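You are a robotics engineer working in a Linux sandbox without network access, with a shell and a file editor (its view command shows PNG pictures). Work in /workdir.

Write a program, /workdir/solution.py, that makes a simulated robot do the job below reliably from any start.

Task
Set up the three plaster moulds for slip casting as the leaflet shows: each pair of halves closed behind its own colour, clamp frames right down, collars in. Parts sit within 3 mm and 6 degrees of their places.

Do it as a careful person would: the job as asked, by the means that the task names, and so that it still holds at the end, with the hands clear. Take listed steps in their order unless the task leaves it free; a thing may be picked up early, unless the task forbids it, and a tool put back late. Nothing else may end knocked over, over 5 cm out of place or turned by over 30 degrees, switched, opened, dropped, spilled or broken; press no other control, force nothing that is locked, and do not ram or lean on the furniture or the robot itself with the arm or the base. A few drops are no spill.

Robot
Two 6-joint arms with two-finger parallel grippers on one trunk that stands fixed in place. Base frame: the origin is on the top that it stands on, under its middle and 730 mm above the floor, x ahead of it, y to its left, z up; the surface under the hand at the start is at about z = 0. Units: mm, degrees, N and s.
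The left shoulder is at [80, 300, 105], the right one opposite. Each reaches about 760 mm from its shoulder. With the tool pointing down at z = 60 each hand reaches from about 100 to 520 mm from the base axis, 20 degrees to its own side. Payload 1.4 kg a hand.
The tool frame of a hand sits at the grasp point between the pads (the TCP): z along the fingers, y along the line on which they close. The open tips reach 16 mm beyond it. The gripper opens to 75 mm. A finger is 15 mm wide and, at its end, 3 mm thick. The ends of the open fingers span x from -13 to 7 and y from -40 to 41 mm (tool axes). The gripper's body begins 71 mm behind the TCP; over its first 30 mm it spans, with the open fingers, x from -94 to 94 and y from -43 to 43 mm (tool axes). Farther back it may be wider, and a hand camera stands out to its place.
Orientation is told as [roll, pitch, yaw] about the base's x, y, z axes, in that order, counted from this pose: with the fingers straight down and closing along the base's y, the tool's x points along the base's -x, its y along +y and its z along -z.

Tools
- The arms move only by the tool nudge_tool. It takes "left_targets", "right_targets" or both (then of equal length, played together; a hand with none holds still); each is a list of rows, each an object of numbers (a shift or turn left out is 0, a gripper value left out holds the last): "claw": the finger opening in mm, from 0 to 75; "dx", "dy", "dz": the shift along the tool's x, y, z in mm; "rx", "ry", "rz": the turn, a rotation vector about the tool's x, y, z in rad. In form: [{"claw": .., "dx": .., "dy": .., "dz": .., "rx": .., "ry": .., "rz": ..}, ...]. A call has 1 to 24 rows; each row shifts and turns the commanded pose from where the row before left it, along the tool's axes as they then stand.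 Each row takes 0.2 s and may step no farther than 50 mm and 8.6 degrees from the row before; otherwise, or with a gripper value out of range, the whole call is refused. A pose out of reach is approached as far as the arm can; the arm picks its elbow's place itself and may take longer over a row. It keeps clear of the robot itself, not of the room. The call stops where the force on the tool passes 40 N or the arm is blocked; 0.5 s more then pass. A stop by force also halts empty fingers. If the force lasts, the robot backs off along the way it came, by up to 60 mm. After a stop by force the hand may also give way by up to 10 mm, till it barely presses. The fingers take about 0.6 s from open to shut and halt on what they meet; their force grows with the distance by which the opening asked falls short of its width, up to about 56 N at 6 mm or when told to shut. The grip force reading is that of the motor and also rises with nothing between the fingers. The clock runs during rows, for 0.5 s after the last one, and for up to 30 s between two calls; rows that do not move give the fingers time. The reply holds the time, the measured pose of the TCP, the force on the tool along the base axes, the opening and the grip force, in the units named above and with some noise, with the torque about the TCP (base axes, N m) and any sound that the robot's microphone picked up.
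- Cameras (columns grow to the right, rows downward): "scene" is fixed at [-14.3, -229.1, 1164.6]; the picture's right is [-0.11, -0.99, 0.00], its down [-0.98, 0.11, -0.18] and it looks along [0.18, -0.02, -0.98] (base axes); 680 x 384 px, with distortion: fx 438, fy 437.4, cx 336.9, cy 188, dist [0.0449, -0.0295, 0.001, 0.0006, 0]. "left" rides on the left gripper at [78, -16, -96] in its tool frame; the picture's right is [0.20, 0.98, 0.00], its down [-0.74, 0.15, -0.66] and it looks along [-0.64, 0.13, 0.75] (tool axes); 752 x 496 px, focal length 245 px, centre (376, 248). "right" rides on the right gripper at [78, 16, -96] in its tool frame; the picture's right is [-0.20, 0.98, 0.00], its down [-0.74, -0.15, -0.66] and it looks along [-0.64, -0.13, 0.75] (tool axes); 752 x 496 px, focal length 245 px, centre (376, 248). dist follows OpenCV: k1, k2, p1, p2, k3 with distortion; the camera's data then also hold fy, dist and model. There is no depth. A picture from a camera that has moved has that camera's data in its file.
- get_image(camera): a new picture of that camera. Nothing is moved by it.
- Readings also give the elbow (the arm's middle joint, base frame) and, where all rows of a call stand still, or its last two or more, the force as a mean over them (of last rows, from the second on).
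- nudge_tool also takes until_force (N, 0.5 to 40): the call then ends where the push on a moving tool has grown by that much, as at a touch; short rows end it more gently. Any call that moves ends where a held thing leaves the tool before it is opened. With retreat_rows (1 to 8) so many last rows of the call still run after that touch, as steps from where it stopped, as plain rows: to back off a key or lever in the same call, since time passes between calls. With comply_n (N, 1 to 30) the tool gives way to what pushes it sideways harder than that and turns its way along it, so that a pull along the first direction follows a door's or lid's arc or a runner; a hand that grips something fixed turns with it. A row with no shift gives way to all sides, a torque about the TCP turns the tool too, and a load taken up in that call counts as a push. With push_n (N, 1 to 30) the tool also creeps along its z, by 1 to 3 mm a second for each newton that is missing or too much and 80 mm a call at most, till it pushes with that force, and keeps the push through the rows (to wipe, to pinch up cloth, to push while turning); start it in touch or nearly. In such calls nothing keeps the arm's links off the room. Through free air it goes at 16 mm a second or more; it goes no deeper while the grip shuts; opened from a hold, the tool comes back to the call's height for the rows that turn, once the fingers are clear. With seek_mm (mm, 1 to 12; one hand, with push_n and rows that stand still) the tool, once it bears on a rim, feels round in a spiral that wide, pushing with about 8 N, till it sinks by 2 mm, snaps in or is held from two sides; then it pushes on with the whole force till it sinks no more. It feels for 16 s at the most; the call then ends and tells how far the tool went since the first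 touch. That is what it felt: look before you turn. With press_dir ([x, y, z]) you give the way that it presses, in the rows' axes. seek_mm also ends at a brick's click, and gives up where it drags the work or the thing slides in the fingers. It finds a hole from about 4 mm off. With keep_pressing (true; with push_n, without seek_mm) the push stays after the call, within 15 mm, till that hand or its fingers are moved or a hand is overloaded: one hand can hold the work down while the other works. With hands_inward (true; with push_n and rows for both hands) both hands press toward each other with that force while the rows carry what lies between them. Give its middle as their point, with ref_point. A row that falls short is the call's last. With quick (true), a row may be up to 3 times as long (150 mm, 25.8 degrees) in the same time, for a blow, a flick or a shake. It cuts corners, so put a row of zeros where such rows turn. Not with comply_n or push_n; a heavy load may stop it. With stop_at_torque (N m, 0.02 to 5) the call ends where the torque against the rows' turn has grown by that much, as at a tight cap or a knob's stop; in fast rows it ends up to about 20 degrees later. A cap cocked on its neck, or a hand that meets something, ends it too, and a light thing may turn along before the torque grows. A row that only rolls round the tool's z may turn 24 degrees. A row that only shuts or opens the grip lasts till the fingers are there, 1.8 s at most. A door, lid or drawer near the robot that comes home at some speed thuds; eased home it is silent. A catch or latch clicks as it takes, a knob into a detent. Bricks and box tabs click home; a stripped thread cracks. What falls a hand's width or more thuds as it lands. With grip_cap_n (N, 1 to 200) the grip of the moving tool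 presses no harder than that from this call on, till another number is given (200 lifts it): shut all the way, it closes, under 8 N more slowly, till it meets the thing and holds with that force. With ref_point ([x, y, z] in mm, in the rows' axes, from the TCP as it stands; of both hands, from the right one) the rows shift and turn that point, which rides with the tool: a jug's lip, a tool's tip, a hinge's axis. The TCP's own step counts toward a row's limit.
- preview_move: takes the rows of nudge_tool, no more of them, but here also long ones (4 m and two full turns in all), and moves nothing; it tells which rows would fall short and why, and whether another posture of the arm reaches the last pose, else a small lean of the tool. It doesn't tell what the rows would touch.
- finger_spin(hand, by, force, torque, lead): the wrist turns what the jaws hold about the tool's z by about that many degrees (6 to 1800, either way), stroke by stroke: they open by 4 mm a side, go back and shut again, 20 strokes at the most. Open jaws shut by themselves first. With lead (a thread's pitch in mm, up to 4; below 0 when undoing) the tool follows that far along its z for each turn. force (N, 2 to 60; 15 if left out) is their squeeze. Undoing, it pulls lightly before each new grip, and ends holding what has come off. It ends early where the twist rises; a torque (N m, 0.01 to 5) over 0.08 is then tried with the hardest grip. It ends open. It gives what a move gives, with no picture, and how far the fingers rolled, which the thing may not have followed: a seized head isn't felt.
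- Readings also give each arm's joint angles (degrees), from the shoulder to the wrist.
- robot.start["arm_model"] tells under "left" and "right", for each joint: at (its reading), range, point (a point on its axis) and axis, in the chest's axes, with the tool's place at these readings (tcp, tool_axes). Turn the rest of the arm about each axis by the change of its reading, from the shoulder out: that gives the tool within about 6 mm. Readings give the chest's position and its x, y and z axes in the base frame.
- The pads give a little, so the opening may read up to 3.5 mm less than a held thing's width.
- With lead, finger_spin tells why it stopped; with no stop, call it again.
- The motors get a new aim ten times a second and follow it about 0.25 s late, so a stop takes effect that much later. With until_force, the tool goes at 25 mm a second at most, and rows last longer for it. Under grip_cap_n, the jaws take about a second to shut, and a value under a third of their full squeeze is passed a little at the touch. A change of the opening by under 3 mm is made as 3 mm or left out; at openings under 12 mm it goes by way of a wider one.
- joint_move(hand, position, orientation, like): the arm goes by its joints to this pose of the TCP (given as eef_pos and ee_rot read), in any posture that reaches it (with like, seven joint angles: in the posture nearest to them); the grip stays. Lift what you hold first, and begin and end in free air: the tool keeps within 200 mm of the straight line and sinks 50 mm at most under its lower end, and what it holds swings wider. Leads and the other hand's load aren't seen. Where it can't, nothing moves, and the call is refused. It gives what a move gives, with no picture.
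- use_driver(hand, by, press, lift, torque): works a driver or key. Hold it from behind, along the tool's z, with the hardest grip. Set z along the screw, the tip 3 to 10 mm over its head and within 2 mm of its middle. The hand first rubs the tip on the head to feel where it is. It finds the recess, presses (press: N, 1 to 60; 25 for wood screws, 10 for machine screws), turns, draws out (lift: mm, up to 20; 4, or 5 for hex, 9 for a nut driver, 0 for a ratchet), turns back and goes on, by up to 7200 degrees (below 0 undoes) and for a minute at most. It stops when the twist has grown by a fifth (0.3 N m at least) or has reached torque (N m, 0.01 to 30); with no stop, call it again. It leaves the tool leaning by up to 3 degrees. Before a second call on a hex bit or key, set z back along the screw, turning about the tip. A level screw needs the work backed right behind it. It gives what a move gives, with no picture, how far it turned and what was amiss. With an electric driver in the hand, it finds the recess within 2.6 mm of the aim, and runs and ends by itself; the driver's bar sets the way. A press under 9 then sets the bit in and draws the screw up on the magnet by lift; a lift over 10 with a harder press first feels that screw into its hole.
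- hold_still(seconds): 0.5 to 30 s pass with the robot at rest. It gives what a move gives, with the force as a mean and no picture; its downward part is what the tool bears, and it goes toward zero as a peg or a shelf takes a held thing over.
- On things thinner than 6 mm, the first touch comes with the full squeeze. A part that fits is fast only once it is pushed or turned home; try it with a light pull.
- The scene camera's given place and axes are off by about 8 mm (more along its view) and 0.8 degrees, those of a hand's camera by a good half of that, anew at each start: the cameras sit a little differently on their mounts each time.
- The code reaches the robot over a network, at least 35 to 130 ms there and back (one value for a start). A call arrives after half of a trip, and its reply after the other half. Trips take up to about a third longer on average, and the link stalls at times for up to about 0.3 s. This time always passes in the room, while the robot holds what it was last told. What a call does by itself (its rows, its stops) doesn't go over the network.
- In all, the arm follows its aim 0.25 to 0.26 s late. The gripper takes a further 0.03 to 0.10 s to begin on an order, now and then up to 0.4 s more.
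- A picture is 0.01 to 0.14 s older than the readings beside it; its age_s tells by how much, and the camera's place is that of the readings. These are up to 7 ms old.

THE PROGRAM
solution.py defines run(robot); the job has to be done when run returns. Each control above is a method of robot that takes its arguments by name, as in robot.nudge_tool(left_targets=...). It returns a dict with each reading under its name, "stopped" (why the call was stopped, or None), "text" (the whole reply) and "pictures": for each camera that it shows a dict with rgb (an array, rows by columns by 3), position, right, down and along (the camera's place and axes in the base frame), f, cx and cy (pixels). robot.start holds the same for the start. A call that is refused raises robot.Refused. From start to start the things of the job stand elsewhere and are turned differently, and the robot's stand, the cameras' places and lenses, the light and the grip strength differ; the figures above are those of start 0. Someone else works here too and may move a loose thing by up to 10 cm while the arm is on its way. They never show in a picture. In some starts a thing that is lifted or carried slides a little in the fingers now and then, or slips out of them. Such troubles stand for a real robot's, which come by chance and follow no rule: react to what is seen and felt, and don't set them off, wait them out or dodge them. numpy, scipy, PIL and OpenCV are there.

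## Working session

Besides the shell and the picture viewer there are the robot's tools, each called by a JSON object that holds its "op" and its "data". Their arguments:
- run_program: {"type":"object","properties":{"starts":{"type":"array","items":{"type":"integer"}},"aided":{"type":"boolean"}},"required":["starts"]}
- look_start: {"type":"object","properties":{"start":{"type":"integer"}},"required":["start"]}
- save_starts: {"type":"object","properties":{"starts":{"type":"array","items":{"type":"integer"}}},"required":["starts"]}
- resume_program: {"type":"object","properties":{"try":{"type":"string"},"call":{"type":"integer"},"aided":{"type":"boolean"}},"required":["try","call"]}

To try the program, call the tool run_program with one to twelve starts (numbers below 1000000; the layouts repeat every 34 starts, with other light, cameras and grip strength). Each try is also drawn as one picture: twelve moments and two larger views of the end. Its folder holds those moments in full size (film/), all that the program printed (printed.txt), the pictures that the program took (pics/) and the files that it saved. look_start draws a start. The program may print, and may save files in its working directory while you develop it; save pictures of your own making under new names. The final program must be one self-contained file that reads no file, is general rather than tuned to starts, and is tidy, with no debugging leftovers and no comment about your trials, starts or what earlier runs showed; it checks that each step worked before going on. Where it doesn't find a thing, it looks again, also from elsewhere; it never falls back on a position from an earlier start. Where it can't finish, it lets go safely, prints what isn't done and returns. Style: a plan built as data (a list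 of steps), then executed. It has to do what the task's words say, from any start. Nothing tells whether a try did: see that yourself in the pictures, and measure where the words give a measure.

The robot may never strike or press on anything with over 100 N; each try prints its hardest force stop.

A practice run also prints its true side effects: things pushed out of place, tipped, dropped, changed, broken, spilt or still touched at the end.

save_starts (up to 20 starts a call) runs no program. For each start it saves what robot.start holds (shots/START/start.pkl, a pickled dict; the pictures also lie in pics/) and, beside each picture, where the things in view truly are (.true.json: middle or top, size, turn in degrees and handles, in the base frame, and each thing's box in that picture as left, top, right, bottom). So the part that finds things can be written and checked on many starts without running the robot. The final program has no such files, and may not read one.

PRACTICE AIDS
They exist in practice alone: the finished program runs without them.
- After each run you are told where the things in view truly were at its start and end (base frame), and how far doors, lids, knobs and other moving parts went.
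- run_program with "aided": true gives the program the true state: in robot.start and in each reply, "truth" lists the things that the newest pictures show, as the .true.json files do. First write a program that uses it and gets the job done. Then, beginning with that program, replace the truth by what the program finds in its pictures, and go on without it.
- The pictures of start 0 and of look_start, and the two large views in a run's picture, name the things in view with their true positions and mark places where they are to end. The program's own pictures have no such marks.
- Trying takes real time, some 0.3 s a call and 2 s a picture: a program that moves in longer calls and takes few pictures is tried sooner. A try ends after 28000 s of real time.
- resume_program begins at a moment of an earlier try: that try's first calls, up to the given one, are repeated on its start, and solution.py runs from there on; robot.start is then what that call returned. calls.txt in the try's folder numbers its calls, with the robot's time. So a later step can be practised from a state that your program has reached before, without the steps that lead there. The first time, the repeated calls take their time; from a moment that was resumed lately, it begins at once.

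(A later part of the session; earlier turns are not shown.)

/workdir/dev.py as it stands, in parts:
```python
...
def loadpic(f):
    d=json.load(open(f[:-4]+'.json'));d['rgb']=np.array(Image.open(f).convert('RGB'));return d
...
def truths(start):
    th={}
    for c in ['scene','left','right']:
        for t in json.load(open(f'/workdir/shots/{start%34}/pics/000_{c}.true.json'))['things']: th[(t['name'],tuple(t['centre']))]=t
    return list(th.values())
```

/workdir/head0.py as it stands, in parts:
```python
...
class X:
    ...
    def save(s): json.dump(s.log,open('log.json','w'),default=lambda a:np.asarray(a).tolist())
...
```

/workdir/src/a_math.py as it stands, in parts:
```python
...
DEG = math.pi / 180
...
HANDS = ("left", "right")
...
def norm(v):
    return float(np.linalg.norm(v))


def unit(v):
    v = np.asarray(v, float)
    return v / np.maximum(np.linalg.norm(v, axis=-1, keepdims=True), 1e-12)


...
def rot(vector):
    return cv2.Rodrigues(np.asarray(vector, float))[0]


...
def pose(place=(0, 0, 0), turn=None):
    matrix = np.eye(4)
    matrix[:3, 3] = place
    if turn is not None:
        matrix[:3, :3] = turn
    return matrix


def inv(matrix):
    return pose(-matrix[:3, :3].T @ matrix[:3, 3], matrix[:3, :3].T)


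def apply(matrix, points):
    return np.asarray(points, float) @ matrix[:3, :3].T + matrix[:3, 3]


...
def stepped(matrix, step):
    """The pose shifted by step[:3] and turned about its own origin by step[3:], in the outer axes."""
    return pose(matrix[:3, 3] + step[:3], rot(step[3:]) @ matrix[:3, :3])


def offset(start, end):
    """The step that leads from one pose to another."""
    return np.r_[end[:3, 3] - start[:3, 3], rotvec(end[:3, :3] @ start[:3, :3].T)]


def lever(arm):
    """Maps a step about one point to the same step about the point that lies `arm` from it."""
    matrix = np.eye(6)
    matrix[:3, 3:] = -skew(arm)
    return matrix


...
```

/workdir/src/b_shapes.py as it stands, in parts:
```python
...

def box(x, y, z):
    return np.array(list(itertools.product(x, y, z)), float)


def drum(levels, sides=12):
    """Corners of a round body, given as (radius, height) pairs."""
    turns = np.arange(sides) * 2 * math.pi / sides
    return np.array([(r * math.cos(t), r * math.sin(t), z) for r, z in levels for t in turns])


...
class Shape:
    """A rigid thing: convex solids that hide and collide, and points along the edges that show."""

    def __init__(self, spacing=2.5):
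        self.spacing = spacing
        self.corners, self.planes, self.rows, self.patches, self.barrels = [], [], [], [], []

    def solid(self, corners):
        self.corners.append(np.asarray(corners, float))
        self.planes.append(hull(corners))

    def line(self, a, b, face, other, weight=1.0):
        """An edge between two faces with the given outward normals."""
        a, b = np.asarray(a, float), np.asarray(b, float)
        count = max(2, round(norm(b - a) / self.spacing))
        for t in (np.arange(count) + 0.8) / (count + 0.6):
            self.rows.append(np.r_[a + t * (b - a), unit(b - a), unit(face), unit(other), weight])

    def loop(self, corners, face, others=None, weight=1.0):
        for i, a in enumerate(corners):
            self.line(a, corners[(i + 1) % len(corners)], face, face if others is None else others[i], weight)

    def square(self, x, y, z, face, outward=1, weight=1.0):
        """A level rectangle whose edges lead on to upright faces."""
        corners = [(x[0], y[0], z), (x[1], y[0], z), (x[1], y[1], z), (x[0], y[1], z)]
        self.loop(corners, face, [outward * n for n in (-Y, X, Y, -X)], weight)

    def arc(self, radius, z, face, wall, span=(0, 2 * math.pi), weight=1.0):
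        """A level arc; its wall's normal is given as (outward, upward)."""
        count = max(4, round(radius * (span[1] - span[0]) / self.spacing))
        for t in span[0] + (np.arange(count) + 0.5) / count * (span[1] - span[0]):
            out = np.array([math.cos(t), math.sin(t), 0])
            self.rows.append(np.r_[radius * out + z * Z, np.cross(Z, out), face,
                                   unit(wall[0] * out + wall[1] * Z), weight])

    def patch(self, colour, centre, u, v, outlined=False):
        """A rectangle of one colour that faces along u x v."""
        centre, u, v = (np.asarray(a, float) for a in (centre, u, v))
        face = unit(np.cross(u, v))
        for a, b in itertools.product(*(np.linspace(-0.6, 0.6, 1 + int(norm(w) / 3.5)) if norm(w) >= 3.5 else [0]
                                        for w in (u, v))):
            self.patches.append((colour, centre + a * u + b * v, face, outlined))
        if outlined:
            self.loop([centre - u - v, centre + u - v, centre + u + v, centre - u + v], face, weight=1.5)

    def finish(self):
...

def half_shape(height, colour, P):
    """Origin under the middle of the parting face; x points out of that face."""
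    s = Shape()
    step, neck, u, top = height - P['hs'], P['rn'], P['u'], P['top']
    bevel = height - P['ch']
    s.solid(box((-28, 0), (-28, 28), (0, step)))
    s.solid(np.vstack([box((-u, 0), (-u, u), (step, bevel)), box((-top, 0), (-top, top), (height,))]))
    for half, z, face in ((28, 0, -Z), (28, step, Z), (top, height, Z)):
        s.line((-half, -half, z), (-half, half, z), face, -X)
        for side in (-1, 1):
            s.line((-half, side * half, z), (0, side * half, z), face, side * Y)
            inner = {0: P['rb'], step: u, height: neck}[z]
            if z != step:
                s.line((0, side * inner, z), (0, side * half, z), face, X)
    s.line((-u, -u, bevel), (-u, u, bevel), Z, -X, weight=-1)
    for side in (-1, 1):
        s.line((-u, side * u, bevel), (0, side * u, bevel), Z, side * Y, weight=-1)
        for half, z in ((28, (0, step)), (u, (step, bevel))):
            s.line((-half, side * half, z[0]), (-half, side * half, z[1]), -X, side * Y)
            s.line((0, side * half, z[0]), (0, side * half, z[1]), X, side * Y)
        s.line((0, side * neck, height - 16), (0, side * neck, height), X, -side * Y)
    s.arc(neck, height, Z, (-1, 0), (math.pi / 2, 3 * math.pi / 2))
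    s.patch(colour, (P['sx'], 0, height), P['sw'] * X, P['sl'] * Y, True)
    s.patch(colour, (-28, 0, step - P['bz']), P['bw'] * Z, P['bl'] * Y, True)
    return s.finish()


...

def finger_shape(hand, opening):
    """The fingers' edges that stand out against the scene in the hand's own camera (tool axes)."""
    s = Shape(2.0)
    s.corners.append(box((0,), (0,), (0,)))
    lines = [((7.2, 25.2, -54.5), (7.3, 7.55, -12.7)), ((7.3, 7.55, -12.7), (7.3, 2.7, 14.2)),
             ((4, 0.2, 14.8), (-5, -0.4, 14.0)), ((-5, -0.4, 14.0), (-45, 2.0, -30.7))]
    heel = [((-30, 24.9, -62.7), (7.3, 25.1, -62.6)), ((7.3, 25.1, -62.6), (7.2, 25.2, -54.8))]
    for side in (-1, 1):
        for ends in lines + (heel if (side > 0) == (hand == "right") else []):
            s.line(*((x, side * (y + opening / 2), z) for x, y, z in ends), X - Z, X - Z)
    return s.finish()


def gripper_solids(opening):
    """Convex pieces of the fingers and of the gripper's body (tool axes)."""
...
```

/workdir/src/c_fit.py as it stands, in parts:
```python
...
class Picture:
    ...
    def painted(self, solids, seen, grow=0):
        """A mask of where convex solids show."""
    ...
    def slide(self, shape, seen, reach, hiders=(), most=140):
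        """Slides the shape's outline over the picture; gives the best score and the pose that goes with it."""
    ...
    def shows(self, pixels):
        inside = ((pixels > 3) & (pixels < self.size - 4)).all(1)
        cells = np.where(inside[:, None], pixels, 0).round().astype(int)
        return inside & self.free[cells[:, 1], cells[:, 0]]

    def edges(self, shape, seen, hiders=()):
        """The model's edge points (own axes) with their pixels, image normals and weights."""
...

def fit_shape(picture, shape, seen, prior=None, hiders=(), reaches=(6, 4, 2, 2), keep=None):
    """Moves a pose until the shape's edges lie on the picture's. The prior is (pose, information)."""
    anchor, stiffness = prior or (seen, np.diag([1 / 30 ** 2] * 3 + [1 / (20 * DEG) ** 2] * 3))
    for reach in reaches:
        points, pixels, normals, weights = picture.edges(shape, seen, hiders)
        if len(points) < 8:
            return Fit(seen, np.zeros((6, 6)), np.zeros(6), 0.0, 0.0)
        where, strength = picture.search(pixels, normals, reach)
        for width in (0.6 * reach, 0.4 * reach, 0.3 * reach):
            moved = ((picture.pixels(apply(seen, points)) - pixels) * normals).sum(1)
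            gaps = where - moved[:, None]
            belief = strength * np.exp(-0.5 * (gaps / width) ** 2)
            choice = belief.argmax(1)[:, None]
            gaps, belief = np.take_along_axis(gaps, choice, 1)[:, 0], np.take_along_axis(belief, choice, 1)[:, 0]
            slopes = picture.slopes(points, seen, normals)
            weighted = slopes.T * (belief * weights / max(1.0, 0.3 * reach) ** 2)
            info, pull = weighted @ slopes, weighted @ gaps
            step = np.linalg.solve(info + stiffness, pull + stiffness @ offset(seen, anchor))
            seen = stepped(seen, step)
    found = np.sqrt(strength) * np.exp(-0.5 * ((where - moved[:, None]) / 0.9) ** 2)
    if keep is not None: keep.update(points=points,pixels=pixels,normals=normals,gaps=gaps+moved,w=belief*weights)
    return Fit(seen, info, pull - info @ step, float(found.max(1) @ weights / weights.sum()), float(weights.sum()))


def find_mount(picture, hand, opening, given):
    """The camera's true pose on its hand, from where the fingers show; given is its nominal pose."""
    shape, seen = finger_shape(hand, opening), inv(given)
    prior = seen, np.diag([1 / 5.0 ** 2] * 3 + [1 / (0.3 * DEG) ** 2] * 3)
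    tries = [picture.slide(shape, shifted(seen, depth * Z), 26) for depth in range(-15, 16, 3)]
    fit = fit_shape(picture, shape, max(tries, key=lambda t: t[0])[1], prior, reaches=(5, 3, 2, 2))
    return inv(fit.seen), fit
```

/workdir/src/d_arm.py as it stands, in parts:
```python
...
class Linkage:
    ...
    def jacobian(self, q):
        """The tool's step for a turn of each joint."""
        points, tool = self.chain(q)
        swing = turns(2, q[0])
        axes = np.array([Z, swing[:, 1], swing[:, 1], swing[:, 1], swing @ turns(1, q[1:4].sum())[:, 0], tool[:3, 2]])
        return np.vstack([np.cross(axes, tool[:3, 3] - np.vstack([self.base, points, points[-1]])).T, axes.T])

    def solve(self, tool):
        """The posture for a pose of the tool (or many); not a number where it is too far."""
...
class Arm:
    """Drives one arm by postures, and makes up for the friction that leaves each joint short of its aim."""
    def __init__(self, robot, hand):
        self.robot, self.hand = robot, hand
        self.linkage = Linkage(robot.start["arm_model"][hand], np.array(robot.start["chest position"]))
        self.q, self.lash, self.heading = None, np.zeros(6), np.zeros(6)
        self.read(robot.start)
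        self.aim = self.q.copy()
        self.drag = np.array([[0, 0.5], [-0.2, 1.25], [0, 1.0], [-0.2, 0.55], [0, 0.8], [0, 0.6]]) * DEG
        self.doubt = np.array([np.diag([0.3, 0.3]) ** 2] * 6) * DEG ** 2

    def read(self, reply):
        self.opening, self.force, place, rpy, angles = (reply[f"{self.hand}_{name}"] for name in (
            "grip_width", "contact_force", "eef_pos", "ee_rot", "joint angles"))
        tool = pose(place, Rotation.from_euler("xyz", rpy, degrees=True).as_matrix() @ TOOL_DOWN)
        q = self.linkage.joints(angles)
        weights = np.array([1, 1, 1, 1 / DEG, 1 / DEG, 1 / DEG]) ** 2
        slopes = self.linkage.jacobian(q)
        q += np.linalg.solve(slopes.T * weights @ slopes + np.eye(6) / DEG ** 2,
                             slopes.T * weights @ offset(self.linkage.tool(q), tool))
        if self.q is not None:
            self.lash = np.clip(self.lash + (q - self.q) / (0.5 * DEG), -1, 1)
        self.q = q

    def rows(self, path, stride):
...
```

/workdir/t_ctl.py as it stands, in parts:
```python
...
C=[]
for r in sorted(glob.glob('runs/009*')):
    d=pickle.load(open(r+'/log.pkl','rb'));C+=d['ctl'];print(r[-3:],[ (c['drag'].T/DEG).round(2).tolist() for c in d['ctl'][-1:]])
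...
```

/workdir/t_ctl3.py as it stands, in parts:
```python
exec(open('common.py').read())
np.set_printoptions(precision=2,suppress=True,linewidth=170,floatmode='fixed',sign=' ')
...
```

View /workdir/v/a.png

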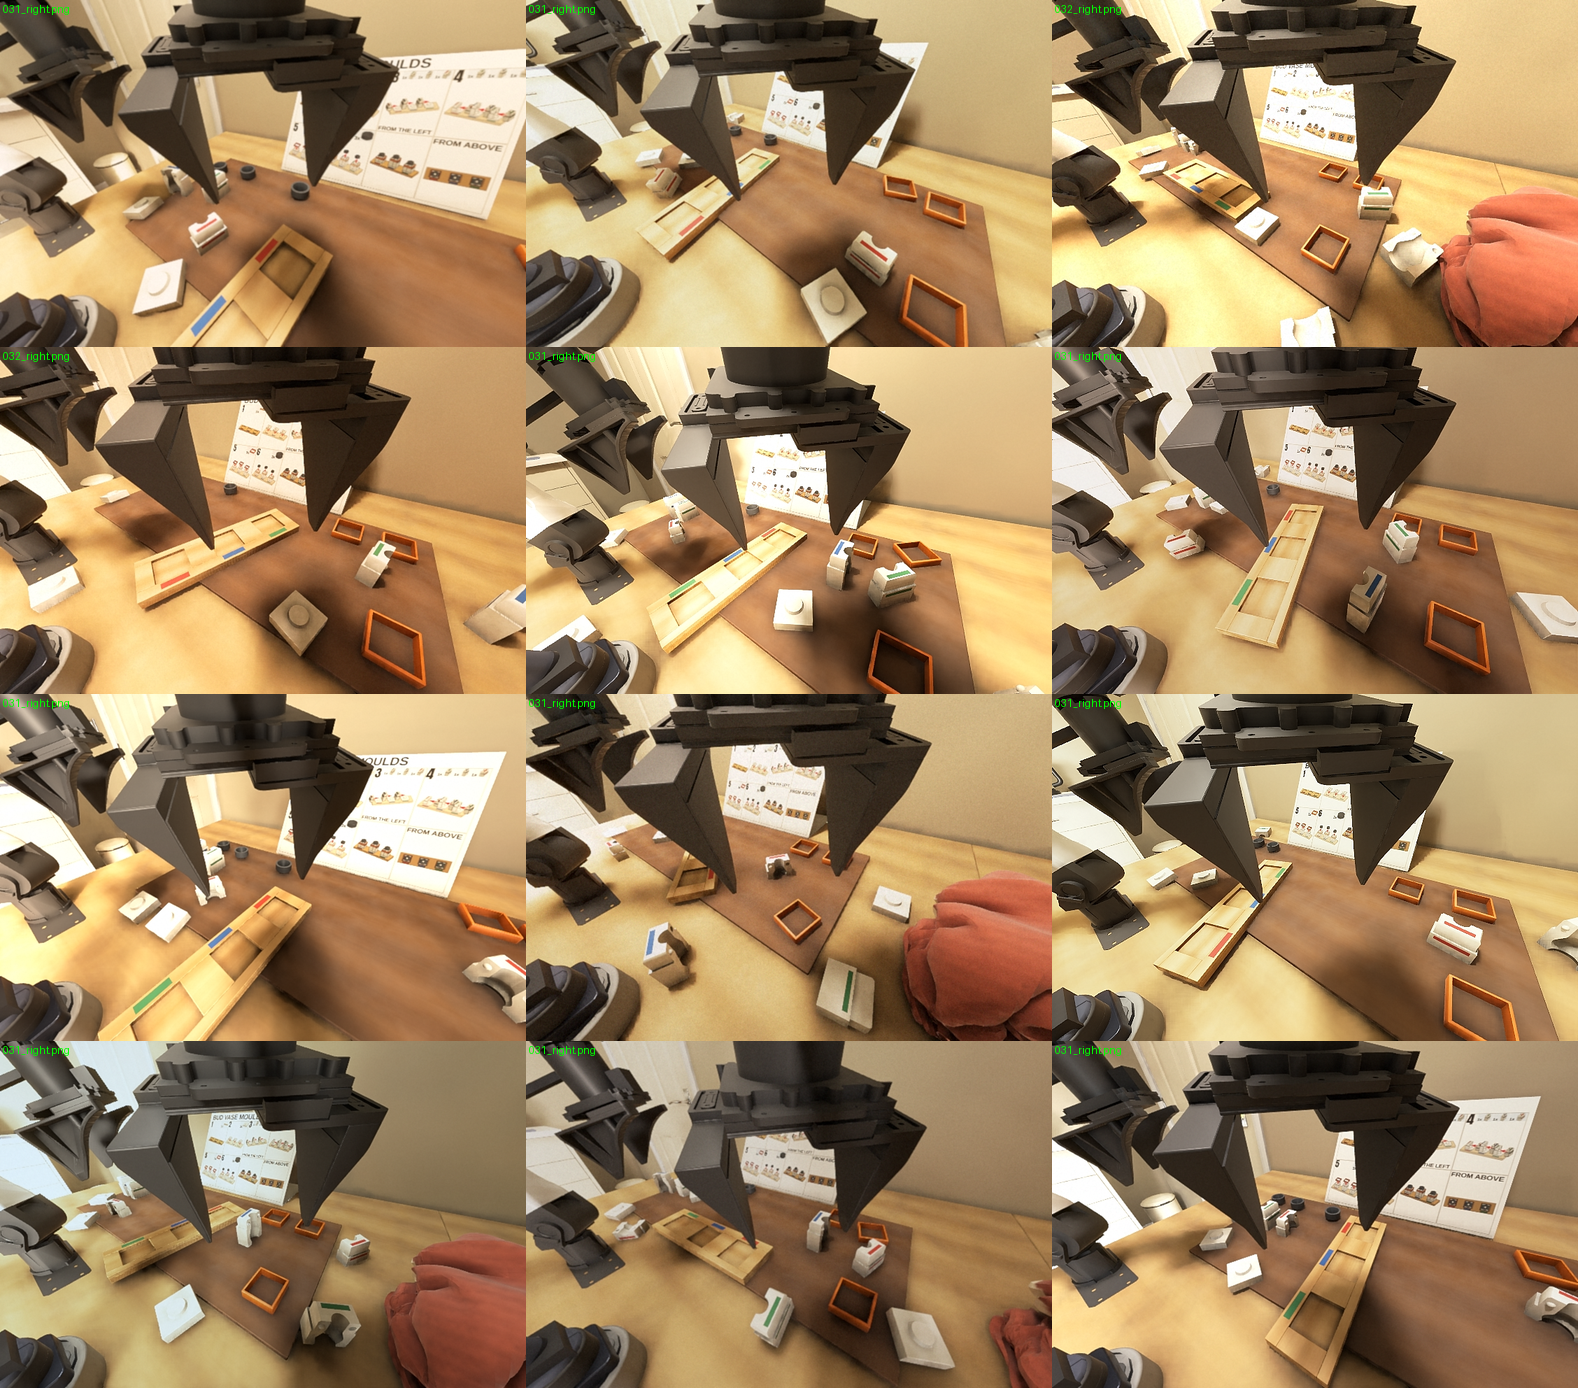

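View /workdir/v/b.png

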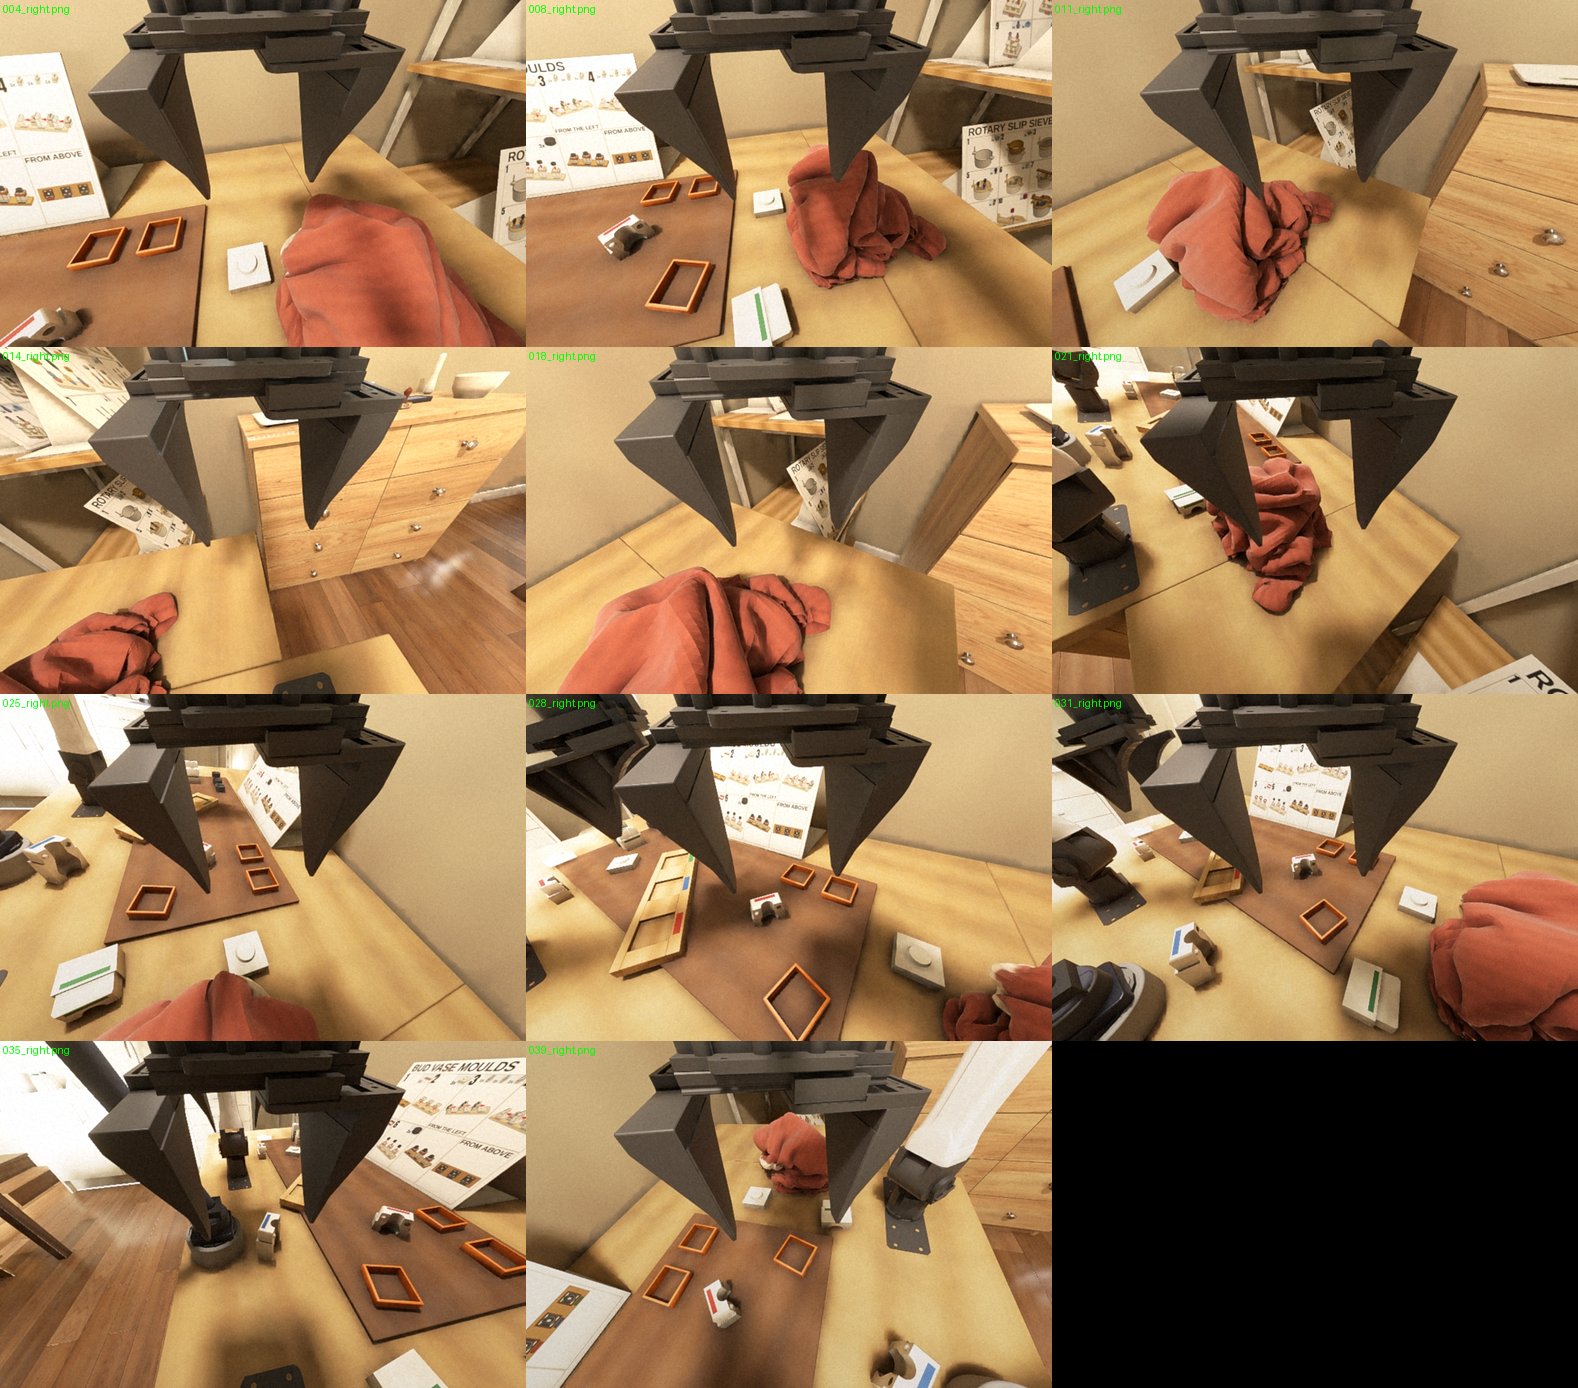

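```bash
cd /workdir && mkdir -p old && cp -r src old/src1
python - <<'EOF'
s=open('src/b_shapes.py').read()
a=s.index('def half_shape');b=s.index('def finger_shape')
new='''def half_shape(colour):
    """Origin under the middle of the parting face; x points out of that face."""
    s = Shape(f"{colour} half", "white", 1)
    height = HEIGHTS[colour]
    step, bevel, top, neck = height - SHOULDER, height - 3.4, 23.25, 10.5
    s.solid(box((-28, 0), (-28, 28), (0, step)))
    s.solid(np.vstack([box((-25, 0), (-25, 25), (step, bevel)), box((-top, 0), (-top, top), (height,))]))
    for half, z, face, hollow in ((28, 0, -Z, 15), (28, step, Z, None), (top, height, Z, neck)):
        s.line((-half, -half, z), (-half, half, z), face, -X)
        for side in (-1, 1):
            s.line((-half, side * half, z), (0, side * half, z), face, side * Y)
            if hollow:
                s.line((0, side * hollow, z), (0, side * half, z), face, X)
    s.line((-25, -25, bevel), (-25, 25, bevel), Z, -X, weight=-1)
    for side in (-1, 1):
        s.line((-25, side * 25, bevel), (0, side * 25, bevel), Z, side * Y, weight=-1)
        for half, z in ((28, (0, step)), (25, (step, bevel))):
            s.line((-half, side * half, z[0]), (-half, side * half, z[1]), -X, side * Y)
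            s.line((0, side * half, z[0]), (0, side * half, z[1]), X, side * Y)
        s.line((0, side * neck, height - 16), (0, side * neck, height), X, -side * Y)
    s.arc(neck, height, Z, (-1, 0), (math.pi / 2, 3 * math.pi / 2))
    s.patch(colour, (-18.2, 0, height), 3.1 * X, 17.9 * Y)
    s.patch(colour, (-28, 0, step - 5.3), 3.2 * Z, 22 * Y)
    s.ups += [X, -X]
    return s.finish()


def foot_shape():
    s = Shape("foot", "white", 4)
    s.solid(box((-28, 28), (-28, 28), (0, FOOT)))
    s.solid(drum([(15, FOOT), (13, 23)]))
    s.square((-28, 28), (-28, 28), FOOT, Z)
    s.square((-28, 28), (-28, 28), 0, -Z)
    for x, y in itertools.product((-1, 1), (-1, 1)):
        s.line((28 * x, 28 * y, 0), (28 * x, 28 * y, FOOT), x * X, y * Y)
    s.arc(13, 23, Z, (5, 2))
    s.arc(15, FOOT, Z, (5, 2))
    return s.finish()


def frame_shape():
    s = Shape("frame", "orange", 4)
    inner = 25.75
    for side in (-1, 1):
        s.solid(box((side * inner, side * 29), (-29, 29), (0, 16)))
        s.solid(box((-29, 29), (side * inner, side * 29), (0, 16)))
    for z, face in ((0, -Z), (16, Z)):
        s.square((-29, 29), (-29, 29), z, face)
        s.square((-inner, inner), (-inner, inner), z, face, -1)
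    for x, y in itertools.product((-1, 1), (-1, 1)):
        s.line((29 * x, 29 * y, 0), (29 * x, 29 * y, 16), x * X, y * Y)
    return s.finish()


def collar_shape():
    s = Shape("collar", "dark", 24)
    s.solid(drum([(21, SPIGOT), (21, 26)], 20))
    s.solid(drum([(9.5, 0), (9.5, SPIGOT)]))
    s.arc(21, 26, Z, (1, 0))
    s.arc(16.8, 26, Z, (-1, 0.6))
    s.arc(21, SPIGOT, -Z, (1, 0))
    s.barrels.append((21, SPIGOT, 26))
    return s.finish()


def bed_shape():
    """Origin under the middle; x runs from the red pocket to the green one, the marks lie toward -y."""
    s = Shape("bed", "wood", 1, 4.0)
    s.solid(box((-160, 160), (-45, 45), (0, FLOOR)))
    for side in (-1, 1):
        s.solid(box((-160, 160), (side * 29, side * 45), (FLOOR, 18)))
        s.solid(box((side * 29, side * (PITCH - 29)), (-29, 29), (FLOOR, 18)))
        s.solid(box((side * (PITCH + 29), side * 160), (-29, 29), (FLOOR, 18)))
    s.square((-160, 160), (-45, 45), 18, Z)
    s.square((-160, 160), (-45, 45), 0, -Z)
    for colour, x in POCKETS.items():
        s.square((x - 29, x + 29), (-29, 29), 18, Z, -1)
        s.square((x - 29, x + 29), (-29, 29), FLOOR, Z, -1, weight=0.3)
        s.patch(colour, (x, -35.6, 18), 22 * X, 5.5 * Y)
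    return s.finish()


def board_shape():
    s = Shape("board", "brown", 2, 10.0)
    s.solid(box((-165, 165), (-400, 400), (0, BOARD)))
    s.square((-165, 165), (-400, 400), BOARD, Z)
    s.square((-165, 165), (-400, 400), 0, -Z)
    return s.finish()


def leaflet_shape():
    """Origin under the middle of its lower edge; it leans back along x."""
    s = Shape("leaflet", "white", 1, 10.0)
    corners = np.array([(0, -210, 0), (0, 210, 0), (138, 210, 255), (138, -210, 255)], float)
    s.solid(np.vstack([corners, corners[2:] * (1, 1, 0)]))
    s.loop(corners, unit((-255, 0, 138)))
    return s.finish()


'''
s=s[:a]+new+s[b:]
s=s.replace('''def box(x, y, z):''','''HEIGHTS = {"red": 46, "blue": 70, "green": 58}
PITCH = 105
POCKETS = {"red": -PITCH, "blue": 0, "green": PITCH}
BOARD, FLOOR, FOOT, SHOULDER, SPIGOT = 9, 12, 17.8, 22.6, 9.1


def box(x, y, z):''')
s=s.replace('''    def __init__(self, spacing=2.5):
        self.spacing = spacing
''','''    def __init__(self, name, colour=None, sides=1, spacing=2.5):
        self.name, self.colour, self.spacing, self.ups = name, colour, spacing, [Z]
        self.twins = np.array([pose(turn=rot(Z * 2 * math.pi * i / sides)) for i in range(sides)])
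''')
s=s.replace('''def patch(self, colour, centre, u, v, outlined=False):''','''def patch(self, colour, centre, u, v):''')
s=s.replace('''        for a, b in itertools.product(*(np.linspace(-0.6, 0.6, 1 + int(norm(w) / 3.5)) if norm(w) >= 3.5 else [0]
                                        for w in (u, v))):
            self.patches.append((colour, centre + a * u + b * v, face, outlined))
        if outlined:
            self.loop([centre - u - v, centre + u - v, centre + u + v, centre - u + v], face, weight=1.5)
''','''        self.patches.append((colour, centre + np.linspace(-0.8, 0.8, 7)[:, None] * max(u, v, key=norm), face))
        self.loop([centre - u - v, centre + u - v, centre + u + v, centre - u + v], face, weight=1.5)
''')
s=s.replace("s = Shape(2.0)",'s = Shape("fingers", spacing=2.0)')
s+='''

FOOT_SHAPE, FRAME_SHAPE, COLLAR_SHAPE, BED_SHAPE = foot_shape(), frame_shape(), collar_shape(), bed_shape()
HALF_SHAPES = {colour: half_shape(colour) for colour in POCKETS}
BOARD_SHAPE, LEAFLET_SHAPE = board_shape(), leaflet_shape()
'''
open('src/b_shapes.py','w').write(s)
s=open('src/c_fit.py').read()
s=s.replace(", keep=None):","):").replace("    if keep is not None: keep.update(points=points,pixels=pixels,normals=normals,gaps=gaps+moved,w=belief*weights)\n","")
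open('src/c_fit.py','w').write(s)
EOF
cat > src/e_world.py <<'EOF'


# ---------------------------------------------------------------- where the hands and the things truly are

def spread(place, turn):
    """A pose's covariance from its standard deviations in mm and in degrees."""
    return np.diag(np.r_[np.broadcast_to(place, 3), np.broadcast_to(turn, 3) * DEG] ** 2)


def in_axes(frame):
    """Maps a step in the outer axes to the same step in the frame's axes."""
    return np.kron(np.eye(2), frame[:3, :3].T)


# An arm's errors: joint offsets, joint play, its stand, its hand, and a rest that changes with the posture.
ERROR_MEANS = np.array([np.zeros(6), np.array([0.1, 0.05, 0, 0.3, 0.2, 0.4]) * DEG, *np.zeros((3, 6))])
ERROR_SIGMAS = np.array([np.array([0.8, 0.8, 2.2, 3, 1.5, 1.5]) * DEG, np.array([5, 5, 3, 15, 10, 25]) * DEG / 100,
                         [10, 3, 6, 0.4 * DEG, 0.9 * DEG, 0.3 * DEG], [1.5, 1.5, 3, *[0.3 * DEG] * 3],
                         [1.2, 1.2, 1.2, *[0.4 * DEG] * 3]])


@dataclass(eq=False)
class Thing:
    shape: Shape
    pose: np.ndarray
    slot: np.ndarray          # its rows in the world's covariance
    lost: bool = False

    @property
    def centre(self):
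        return apply(self.pose, self.shape.centre)


class World:
    """A Kalman filter over the errors of both arms and the poses of all things."""

    def __init__(self, arms):
        self.things = []
        self.errors = {arm: ERROR_MEANS.copy() for arm in arms}
        self.slots = {arm: i * 30 + np.arange(30) for i, arm in enumerate(arms)}
        self.last_postures = {arm: arm.q for arm in arms}
        self.covariance = np.diag(np.tile(ERROR_SIGMAS.ravel() ** 2, len(arms)))

    def add(self, shape, place, doubt):
        size = len(self.covariance)
        self.covariance = np.pad(self.covariance, (0, 6))
        self.things.append(Thing(shape, place, size + np.arange(6)))
        self.put(self.things[-1], place, doubt)
        return self.things[-1]

    def put(self, thing, place, doubt):
        """Gives a thing a new pose that is independent of all else."""
        thing.pose, thing.lost = place, False
        self.covariance[thing.slot], self.covariance[:, thing.slot] = 0, 0
        self.covariance[np.ix_(thing.slot, thing.slot)] = doubt

    def loosen(self, things, doubt):
        """Allows that the things have been moved as one."""
        rows = np.concatenate([thing.slot for thing in things])
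        spreading = np.vstack([lever(thing.pose[:3, 3] - things[0].pose[:3, 3]) for thing in things])
        self.covariance[np.ix_(rows, rows)] += spreading @ doubt @ spreading.T

    def tool(self, arm, q=None):
        """The tool's true pose now, or in another posture with the play in its middle."""
        offsets, play, stand, hand, rest = self.errors[arm]
        plain = arm.linkage.tool((arm.q - play * arm.lash if q is None else q) + offsets)
        return stepped(plain, lever(plain[:3, 3] - arm.linkage.base) @ stand + in_axes(plain).T @ hand + rest)

    def camera(self, arm):
        return self.tool(arm) @ arm.mount

    def posture(self, arm, goal):
        """The posture, as the motors read it, that truly brings the tool to the goal."""
        q = arm.linkage.solve(goal) - self.errors[arm][0]
        q = q if np.isfinite(q).all() else arm.q
        for _ in range(4):
            step = np.linalg.solve(arm.linkage.jacobian(q + self.errors[arm][0]), offset(self.tool(arm, q), goal))
            q = q + step.clip(-0.4, 0.4)
        return q

    def advance(self, arm):
        """Lets the part of the arm's error that can't be foreseen fade as the arm moves."""
        travel = np.abs(arm.q - self.last_postures[arm])
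        self.last_postures[arm] = arm.q
        kept, rows = math.exp(-travel.sum() / (40 * DEG) - 0.004), self.slots[arm][24:]
        self.errors[arm][4] *= kept
        self.covariance[rows] *= kept
        self.covariance[:, rows] *= kept
        loose = arm.linkage.jacobian(arm.q) * np.minimum(travel + 0.03 * DEG, 0.6 * ERROR_MEANS[1])
        self.covariance[np.ix_(rows, rows)] += (1 - kept ** 2) * np.diag(ERROR_SIGMAS[4] ** 2) + loose @ loose.T

    def sight(self, arm, thing):
        """The thing's expected pose in the camera, its slopes against the filter's state, and its covariance."""
        tool, joints = self.tool(arm), arm.linkage.jacobian(arm.q)
        own = np.hstack([joints, -joints * arm.lash, lever(tool[:3, 3] - arm.linkage.base), in_axes(tool).T, np.eye(6)])
        camera = tool @ arm.mount
        slopes = np.zeros((6, len(self.covariance)))
        slopes[:, thing.slot] = in_axes(camera)
        slopes[:, self.slots[arm]] = -in_axes(camera) @ lever(thing.pose[:3, 3] - tool[:3, 3]) @ own
        seen = inv(camera) @ thing.pose
        blur = spread(0.1 + norm(seen[:3, 3]) ** 2 / 150000, 0.15 if thing.shape.radius > 100 else 0.5)
        return seen, slopes, slopes @ self.covariance @ slopes.T + blur

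    def observe(self, arm, thing, fit):
        """Takes in a fit; one that the filter would not have believed counts less."""
        seen, slopes, doubt = self.sight(arm, thing)
        pull = fit.pull - fit.info @ offset(fit.seen, seen)
        force = np.linalg.solve(np.eye(6) + fit.info @ doubt, pull)
        doubt = doubt * max(1.0, force @ doubt @ force / 25)
        gain = self.covariance @ slopes.T @ np.linalg.inv(np.eye(6) + fit.info @ doubt)
        change = gain @ pull
        self.covariance -= gain @ fit.info @ slopes @ self.covariance
        self.covariance = (self.covariance + self.covariance.T) / 2
        for other, rows in self.slots.items():
            self.errors[other] += change[rows].reshape(5, 6)
            other.play = self.errors[other][1].clip(0.03 * DEG, DEG)
        for other in self.things:
            other.pose = stepped(other.pose, change[other.slot])
EOF
python - <<'EOF'
s=open('/workdir/src/c_fit.py').read()
s=s.replace('''def find_mount(''','''def track(picture, shape, seen, doubt, hiders=()):
    """Fits a shape near where it is expected; doubt is the covariance of that pose."""
    points, pixels, normals, _ = picture.edges(shape, seen, hiders)
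    if len(points) < 8:
        return fit_shape(picture, shape, seen, hiders=hiders, reaches=(2,))
    slopes = picture.slopes(points, seen, normals)
    bends = slopes - normals @ np.linalg.lstsq(normals, slopes, rcond=0.05)[0]
    sway, bend = (math.sqrt(((s @ doubt) * s).sum(1).mean()) for s in (slopes, bends))
    prior, start = (seen, np.linalg.inv(2 * doubt)), seen
    if sway > 1.2:
        count = int(min(bend ** 2 * 1.5, 60))
        steps = np.random.default_rng(0).multivariate_normal(np.zeros(6), doubt, count)
        across = np.diag([1.0, 1.0, 0, 0, 0, 0]) * (shape.radius < 100)
        tries = [picture.slide(shape, stepped(seen, step - across @ step), 3 + 4 * sway, hiders)
                 for step in [np.zeros(6), *steps]]
        start = max(tries, key=lambda t: t[0])[1]
    reaches = (3, 2, 2) if bend < 0.8 else (5, 3, 2, 2) if bend < 2 else (8, 6, 4, 3, 2, 2)
    return fit_shape(picture, shape, start, prior, hiders, reaches)


def find_mount(''')
open('/workdir/src/c_fit.py','w').write(s)
s=open('/workdir/src/d_arm.py').read()
s=s.replace('''        self.q, self.lash, self.heading = None, np.zeros(6), np.zeros(6)
        self.read(robot.start)
        self.aim = self.q.copy()
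        self.drag = np.array([[0, 0.5], [-0.2, 1.25], [0, 1.0], [-0.2, 0.55], [0, 0.8], [0, 0.6]]) * DEG
        self.doubt = np.array([np.diag([0.3, 0.3]) ** 2] * 6) * DEG ** 2
''','''        self.q = self.linkage.joints(robot.start[f"{hand}_joint angles"])
        self.lash, self.heading, self.play = np.zeros(6), np.zeros(6), np.full(6, 0.3 * DEG)
        self.read(robot.start)
        self.aim = self.q.copy()
        self.drag = np.array([[0, 0.33], [-0.1, 1.05], [0, 0.85], [0, 0.58], [0, 0.63], [0, 0.58]]) * DEG
        self.doubt = np.array([np.diag([0.3, 0.12]) ** 2] * 6) * DEG ** 2
        picture = Picture(robot.start["pictures"][hand])
        self.mount = find_mount(picture, hand, self.opening, inv(self.linkage.tool(self.q)) @ picture.camera)
''')
s=s.replace('''        if self.q is not None:
            self.lash = np.clip(self.lash + (q - self.q) / (0.5 * DEG), -1, 1)
        self.q = q
''','''        self.reach(q)

    def reach(self, q):
        """Notes a new posture, and on which side of its play it leaves each joint."""
        self.lash, self.q = np.clip(self.lash + (q - self.q) / self.play, -1, 1), q
''')
open('/workdir/src/d_arm.py','w').write(s)
s=open('/workdir/src/c_fit.py').read()
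s=s.replace("    return inv(fit.seen), fit","    return inv(fit.seen)")
open('/workdir/src/c_fit.py','w').write(s)
EOF
cat > common.py <<'EOF'
exec(open('/workdir/dev.py').read())
def mk(name):
    if 'half' in name: return HALF_SHAPES[{'short':'red','mediu':'green','tall ':'blue'}[name[:5]]]
    return {'casting bed':BED_SHAPE,'mould foot':FOOT_SHAPE,'clamp frame':FRAME_SHAPE,'pouring collar':COLLAR_SHAPE,'mould parts board':BOARD_SHAPE}.get(name)
def tpose(t,s):
    c=s.centre.copy()
    if 'half' in t['name']: c[0]=-12.5
    R=rot(Z*(t['yaw']+(180 if 'half' in t['name'] else 90 if 'board' in t['name'] else 0))*DEG)
    return pose(np.array(t['centre'])-R@c,R)
class Stub:
    def __init__(s,start): s.start=start
def survey_run(r):
    d=pickle.load(open(r+'/log.pkl','rb'));st=d['start'];st['pictures']={h:loadpic(f'{r}/pics/000_{h}.png') for h in HANDS}
    fs=sorted(glob.glob(r+'/pics/*t.png'))[2:]
    return Stub(st),list(zip(fs,d['log']))
EOF
cat > t_world.py <<'EOF'
exec(open('common.py').read())
out={}
for r in sorted(glob.glob('runs/009*')):
    st=int(r.split('start')[1]);rb,pl=survey_run(r);arms={h:Arm(rb,h) for h in HANDS};W=World(list(arms.values()));t0=time.time()
    th=[t for t in truths(st) if mk(t['name']) and t['tilt']<20]
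    for t in th: W.add(mk(t['name']),tpose(t,mk(t['name'])),spread(3,(8,8,3)) if t['tilt'] else spread(.4,(.1,.1,.4)))
    cams=[];sup=[]
    for f,e in pl:
        a=arms[e['hand']];a.reach(e['q']);W.advance(a);pic=Picture(loadpic(f));pic.free=~pic.painted(gripper_solids(75),inv(a.mount),3)
        cam=W.camera(a)
        for t in sorted(W.things,key=lambda t:(t.shape.radius>100,norm(t.centre-cam[:3,3]))):
            seen,_,doubt=W.sight(a,t)
            if t.shape.radius<100 and norm(seen[:3,3])>520: continue
            hid=[(o.shape,inv(W.camera(a))@o.pose) for o in W.things if o is not t and o.shape is not BOARD_SHAPE and norm(o.centre-t.centre)<o.shape.radius+t.shape.radius+40]
            if pic.edges(t.shape,seen,hid)[3].sum()<30: continue
            ft=track(pic,t.shape,seen,doubt,hid);sup.append((t.shape.name,ft.support))
            if ft.support>0.6: W.observe(a,t,ft)
        cams.append((f,e['hand'],W.camera(a),a.mount))
    print(st,'%.0fs'%(time.time()-t0),{n:np.percentile([s for m,s in sup if m.endswith(n)],[10,50]).round(2).tolist() for n in('half','foot','frame','collar','bed','board') if any(m.endswith(n) for m,s in sup)})
    out[st]=dict(cams=cams,things=[(t.shape.name,t.pose) for t in W.things],errors={h:W.errors[a] for h,a in arms.items()})
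pickle.dump(out,open('cams.pkl','wb'))
E=np.array([e for o in out.values() for e in o['errors'].values()]);sc=np.array([[57.3]*6]*2+[[1,1,1,57.3,57.3,57.3]]*3)
print(E.mean(0)*sc,E.std(0)*sc,sep='\n')
EOF
export OMP_NUM_THREADS=1 OPENBLAS_NUM_THREADS=1; python t_world.py
```

```text
102 3s {'half': [0.74, 0.81], 'foot': [0.72, 0.78], 'frame': [0.68, 0.79], 'collar': [0.6, 0.74], 'bed': [0.66, 0.76]}
104 3s {'half': [0.76, 0.83], 'foot': [0.76, 0.84], 'frame': [0.76, 0.8], 'collar': [0.68, 0.79], 'bed': [0.78, 0.82]}
105 3s {'half': [0.81, 0.85], 'foot': [0.79, 0.85], 'frame': [0.75, 0.83], 'collar': [0.7, 0.82], 'bed': [0.8, 0.85]}
108 3s {'half': [0.8, 0.87], 'foot': [0.54, 0.82], 'frame': [0.73, 0.84], 'collar': [0.63, 0.79], 'bed': [0.75, 0.82]}
110 3s {'half': [0.73, 0.85], 'foot': [0.58, 0.85], 'frame': [0.73, 0.83], 'collar': [0.68, 0.79], 'bed': [0.76, 0.84], 'board': [0.69, 0.85]}
112 2s {'half': [0.82, 0.89], 'foot': [0.8, 0.86], 'frame': [0.8, 0.88], 'collar': [0.75, 0.82], 'bed': [0.73, 0.83]}
116 3s {'half': [0.75, 0.82], 'foot': [0.73, 0.84], 'frame': [0.76, 0.8], 'collar': [0.64, 0.73], 'bed': [0.81, 0.82]}
119 3s {'half': [0.79, 0.88], 'foot': [0.44, 0.8], 'frame': [0.7, 0.78], 'collar': [0.69, 0.81], 'bed': [0.79, 0.83]}
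121 3s {'half': [0.81, 0.85], 'foot': [0.77, 0.86], 'frame': [0.79, 0.89], 'collar': [0.71, 0.85], 'bed': [0.79, 0.83]}
123 3s {'half': [0.82, 0.87], 'foot': [0.81, 0.9], 'frame': [0.74, 0.83], 'collar': [0.72, 0.8], 'bed': [0.76, 0.82], 'board': [0.81, 0.89]}
129 3s {'half': [0.77, 0.82], 'foot': [0.82, 0.85], 'frame': [0.72, 0.78], 'collar': [0.66, 0.78], 'bed': [0.76, 0.79]}
132 3s {'half': [0.81, 0.86], 'foot': [0.8, 0.85], 'frame': [0.76, 0.82], 'collar': [0.69, 0.8], 'bed': [0.77, 0.85]}
[[-0.01  0.51  0.04  0.21  0.11  0.12]
 [ 0.08  0.04  0.    0.13  0.12  0.1 ]
 [ 1.32 -0.01 -0.78 -0.04 -0.86 -0.  ]
 [-1.68 -0.06  0.49 -0.01 -0.13  0.01]
 [ 0.75  0.06 -0.3   0.01 -0.16 -0.04]]
[[0.26 0.26 0.51 1.64 1.07 1.81]
 [0.01 0.01 0.   0.04 0.02 0.06]
 [8.   1.57 0.99 0.17 0.24 0.04]
 [0.28 0.31 0.35 0.07 0.09 0.07]
 [0.32 1.11 0.36 0.26 0.1  0.27]]
```

```bash
cd /workdir && export OMP_NUM_THREADS=1 OPENBLAS_NUM_THREADS=1; cat > t_col.py <<'EOF'
exec(open('common.py').read())
D=pickle.load(open('cams.pkl','rb'));SH={s.name:s for s in [FOOT_SHAPE,FRAME_SHAPE,COLLAR_SHAPE,BED_SHAPE,BOARD_SHAPE,*HALF_SHAPES.values()]}
def er(m,k=3): return cv2.erode(m.astype(np.uint8),np.ones((k,k),np.uint8))>0
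S={}
for st,d in D.items():
    th=[(SH[n],p) for n,p in d['things']]
    col=[p[:3,3] for s,p in th if s is FRAME_SHAPE]
    for f,h,cam,mount in d['cams']:
        pic=Picture(loadpic(f));g=pic.painted(gripper_solids(75),inv(mount),8);pic.free=~g;L=np.log(pic.smooth+6)
        F=np.dstack([L[...,1]-L[...,0],L[...,2]-L[...,1],pic.smooth.max(2)])
        def add(k,v): S.setdefault(k,{}).setdefault((st,h),[]).append(v)
        add('finger',F[er(pic.painted(gripper_solids(75)[:10],inv(mount)),7)][::20])
        for s,p in th:
            seen=inv(cam)@p
            if norm(seen[:3,3])>450 or seen[2,3]<60 or s is BOARD_SHAPE: continue
            m=er(pic.painted(s.corners,seen),3 if s is not FRAME_SHAPE else 2)&~g
            add(s.colour if s is not FOOT_SHAPE else 'foot',F[m][::5])
            for c,pts,n in s.patches:
                px=pic.pixels(apply(seen,pts))
                if unit(inv(seen)[:3,3]-pts[3])@n>0.35:
                    px=px[pic.shows(px)].round().astype(int);add(c,F[px[:,1],px[:,0]])
        allm=np.zeros_like(g)
        for s,p in th:
            if s is not BOARD_SHAPE: allm|=pic.painted(s.corners,inv(cam)@p,4)
        y0=max(c[1] for c in col)+240;x0=max(c[0] for c in col)-100
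        for k,pts in(('mat',np.random.uniform([x0-130,y0-330,9],[x0+130,y0+330,9],(200,3))),('table',np.random.uniform([90,-200,0],[x0-190,200,0],(200,3)))):
            q=apply(inv(cam),pts);px=pic.pixels(q);px=px[pic.shows(px)&(q[:,2]>50)&(np.linalg.norm(q,axis=1)<450)].round().astype(int);px=px[~allm[px[:,1],px[:,0]]];add(k,F[px[:,1],px[:,0]])
for k,v in S.items():
    A=np.vstack([np.vstack(x) for x in v.values()]);M=np.array([np.median(np.vstack(x),0) for x in v.values() if len(np.vstack(x))>5])
    print(k.ljust(7),'G/R',np.percentile(A[:,0],[3,15,50,85,97]),'B/G',np.percentile(A[:,1],[3,15,50,85,97]),'V',np.percentile(A[:,2],[3,50,97]).round(),'sd of medians',M.std(0))
im=np.full((700,900,3),255,np.uint8);C=dict(finger=(0,0,0),foot=(150,150,255),white=(200,200,255),orange=(255,140,0),dark=(0,120,120),wood=(200,200,0),red=(255,0,0),green=(0,200,0),blue=(0,0,255),mat=(120,60,20),table=(255,220,120))
for k in ['table','wood','mat','foot','orange','dark','red','green','blue']:
    A=np.vstack([np.vstack(x) for x in S[k].values()]);A=A[np.random.permutation(len(A))[:2500]]
    for a in A: cv2.circle(im,(int(550+a[0]*380),int(230-a[1]*330)),1,C[k],-1)
cv2.line(im,(550,0),(550,700),(0,0,0));cv2.line(im,(0,230),(900,230),(0,0,0));Image.fromarray(im).save('v/a.png')
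pickle.dump(S,open('col.pkl','wb'))
EOF
python t_col.py
```

```text
finger  G/R [-0.31 -0.23 -0.16 -0.09 -0.04] B/G [-0.43 -0.34 -0.24 -0.14 -0.07] V [ 24.  63. 226.] sd of medians [0.04 0.05 7.35]
white   G/R [-0.41 -0.23 -0.12 -0.02  0.18] B/G [-0.47 -0.34 -0.2  -0.08  0.  ] V [ 56. 175. 253.] sd of medians [ 0.05  0.06 22.59]
red     G/R [-1.12 -1.03 -0.84 -0.61 -0.4 ] B/G [-0.54 -0.4  -0.3  -0.23 -0.14] V [ 71. 210. 253.] sd of medians [ 0.15  0.05 24.27]
blue    G/R [-0.07  0.12  0.26  0.34  0.4 ] B/G [-0.05  0.17  0.28  0.35  0.38] V [ 40. 155. 206.] sd of medians [ 0.04  0.04 26.84]
dark    G/R [-0.22 -0.15 -0.08 -0.05  0.01] B/G [-0.28 -0.19 -0.12 -0.06 -0.03] V [ 24.  56. 123.] sd of medians [0.03 0.03 6.74]
foot    G/R [-0.25 -0.13 -0.05 -0.    0.05] B/G [-0.38 -0.23 -0.11 -0.04 -0.  ] V [104. 228. 255.] sd of medians [ 0.03  0.04 14.09]
green   G/R [-0.05  0.16  0.37  0.46  0.52] B/G [-0.73 -0.57 -0.48 -0.41 -0.29] V [ 43. 141. 194.] sd of medians [ 0.06  0.05 24.83]
mat     G/R [-0.44 -0.4  -0.36 -0.32 -0.27] B/G [-0.52 -0.45 -0.4  -0.35 -0.31] V [ 62. 137. 190.] sd of medians [ 0.03  0.03 23.26]
table   G/R [-0.33 -0.29 -0.2  -0.13 -0.05] B/G [-0.56 -0.5  -0.45 -0.39 -0.28] V [120. 212. 255.] sd of medians [ 0.05  0.04 24.8 ]
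orange  G/R [-1.   -0.86 -0.7  -0.42 -0.23] B/G [-1.44 -1.22 -0.88 -0.58 -0.4 ] V [ 62. 148. 247.] sd of medians [ 0.04  0.06 19.01]
wood    G/R [-0.45 -0.35 -0.21 -0.1   0.  ] B/G [-0.7  -0.58 -0.47 -0.33 -0.18] V [ 89. 215. 255.] sd of medians [ 0.06  0.06 25.65]
```

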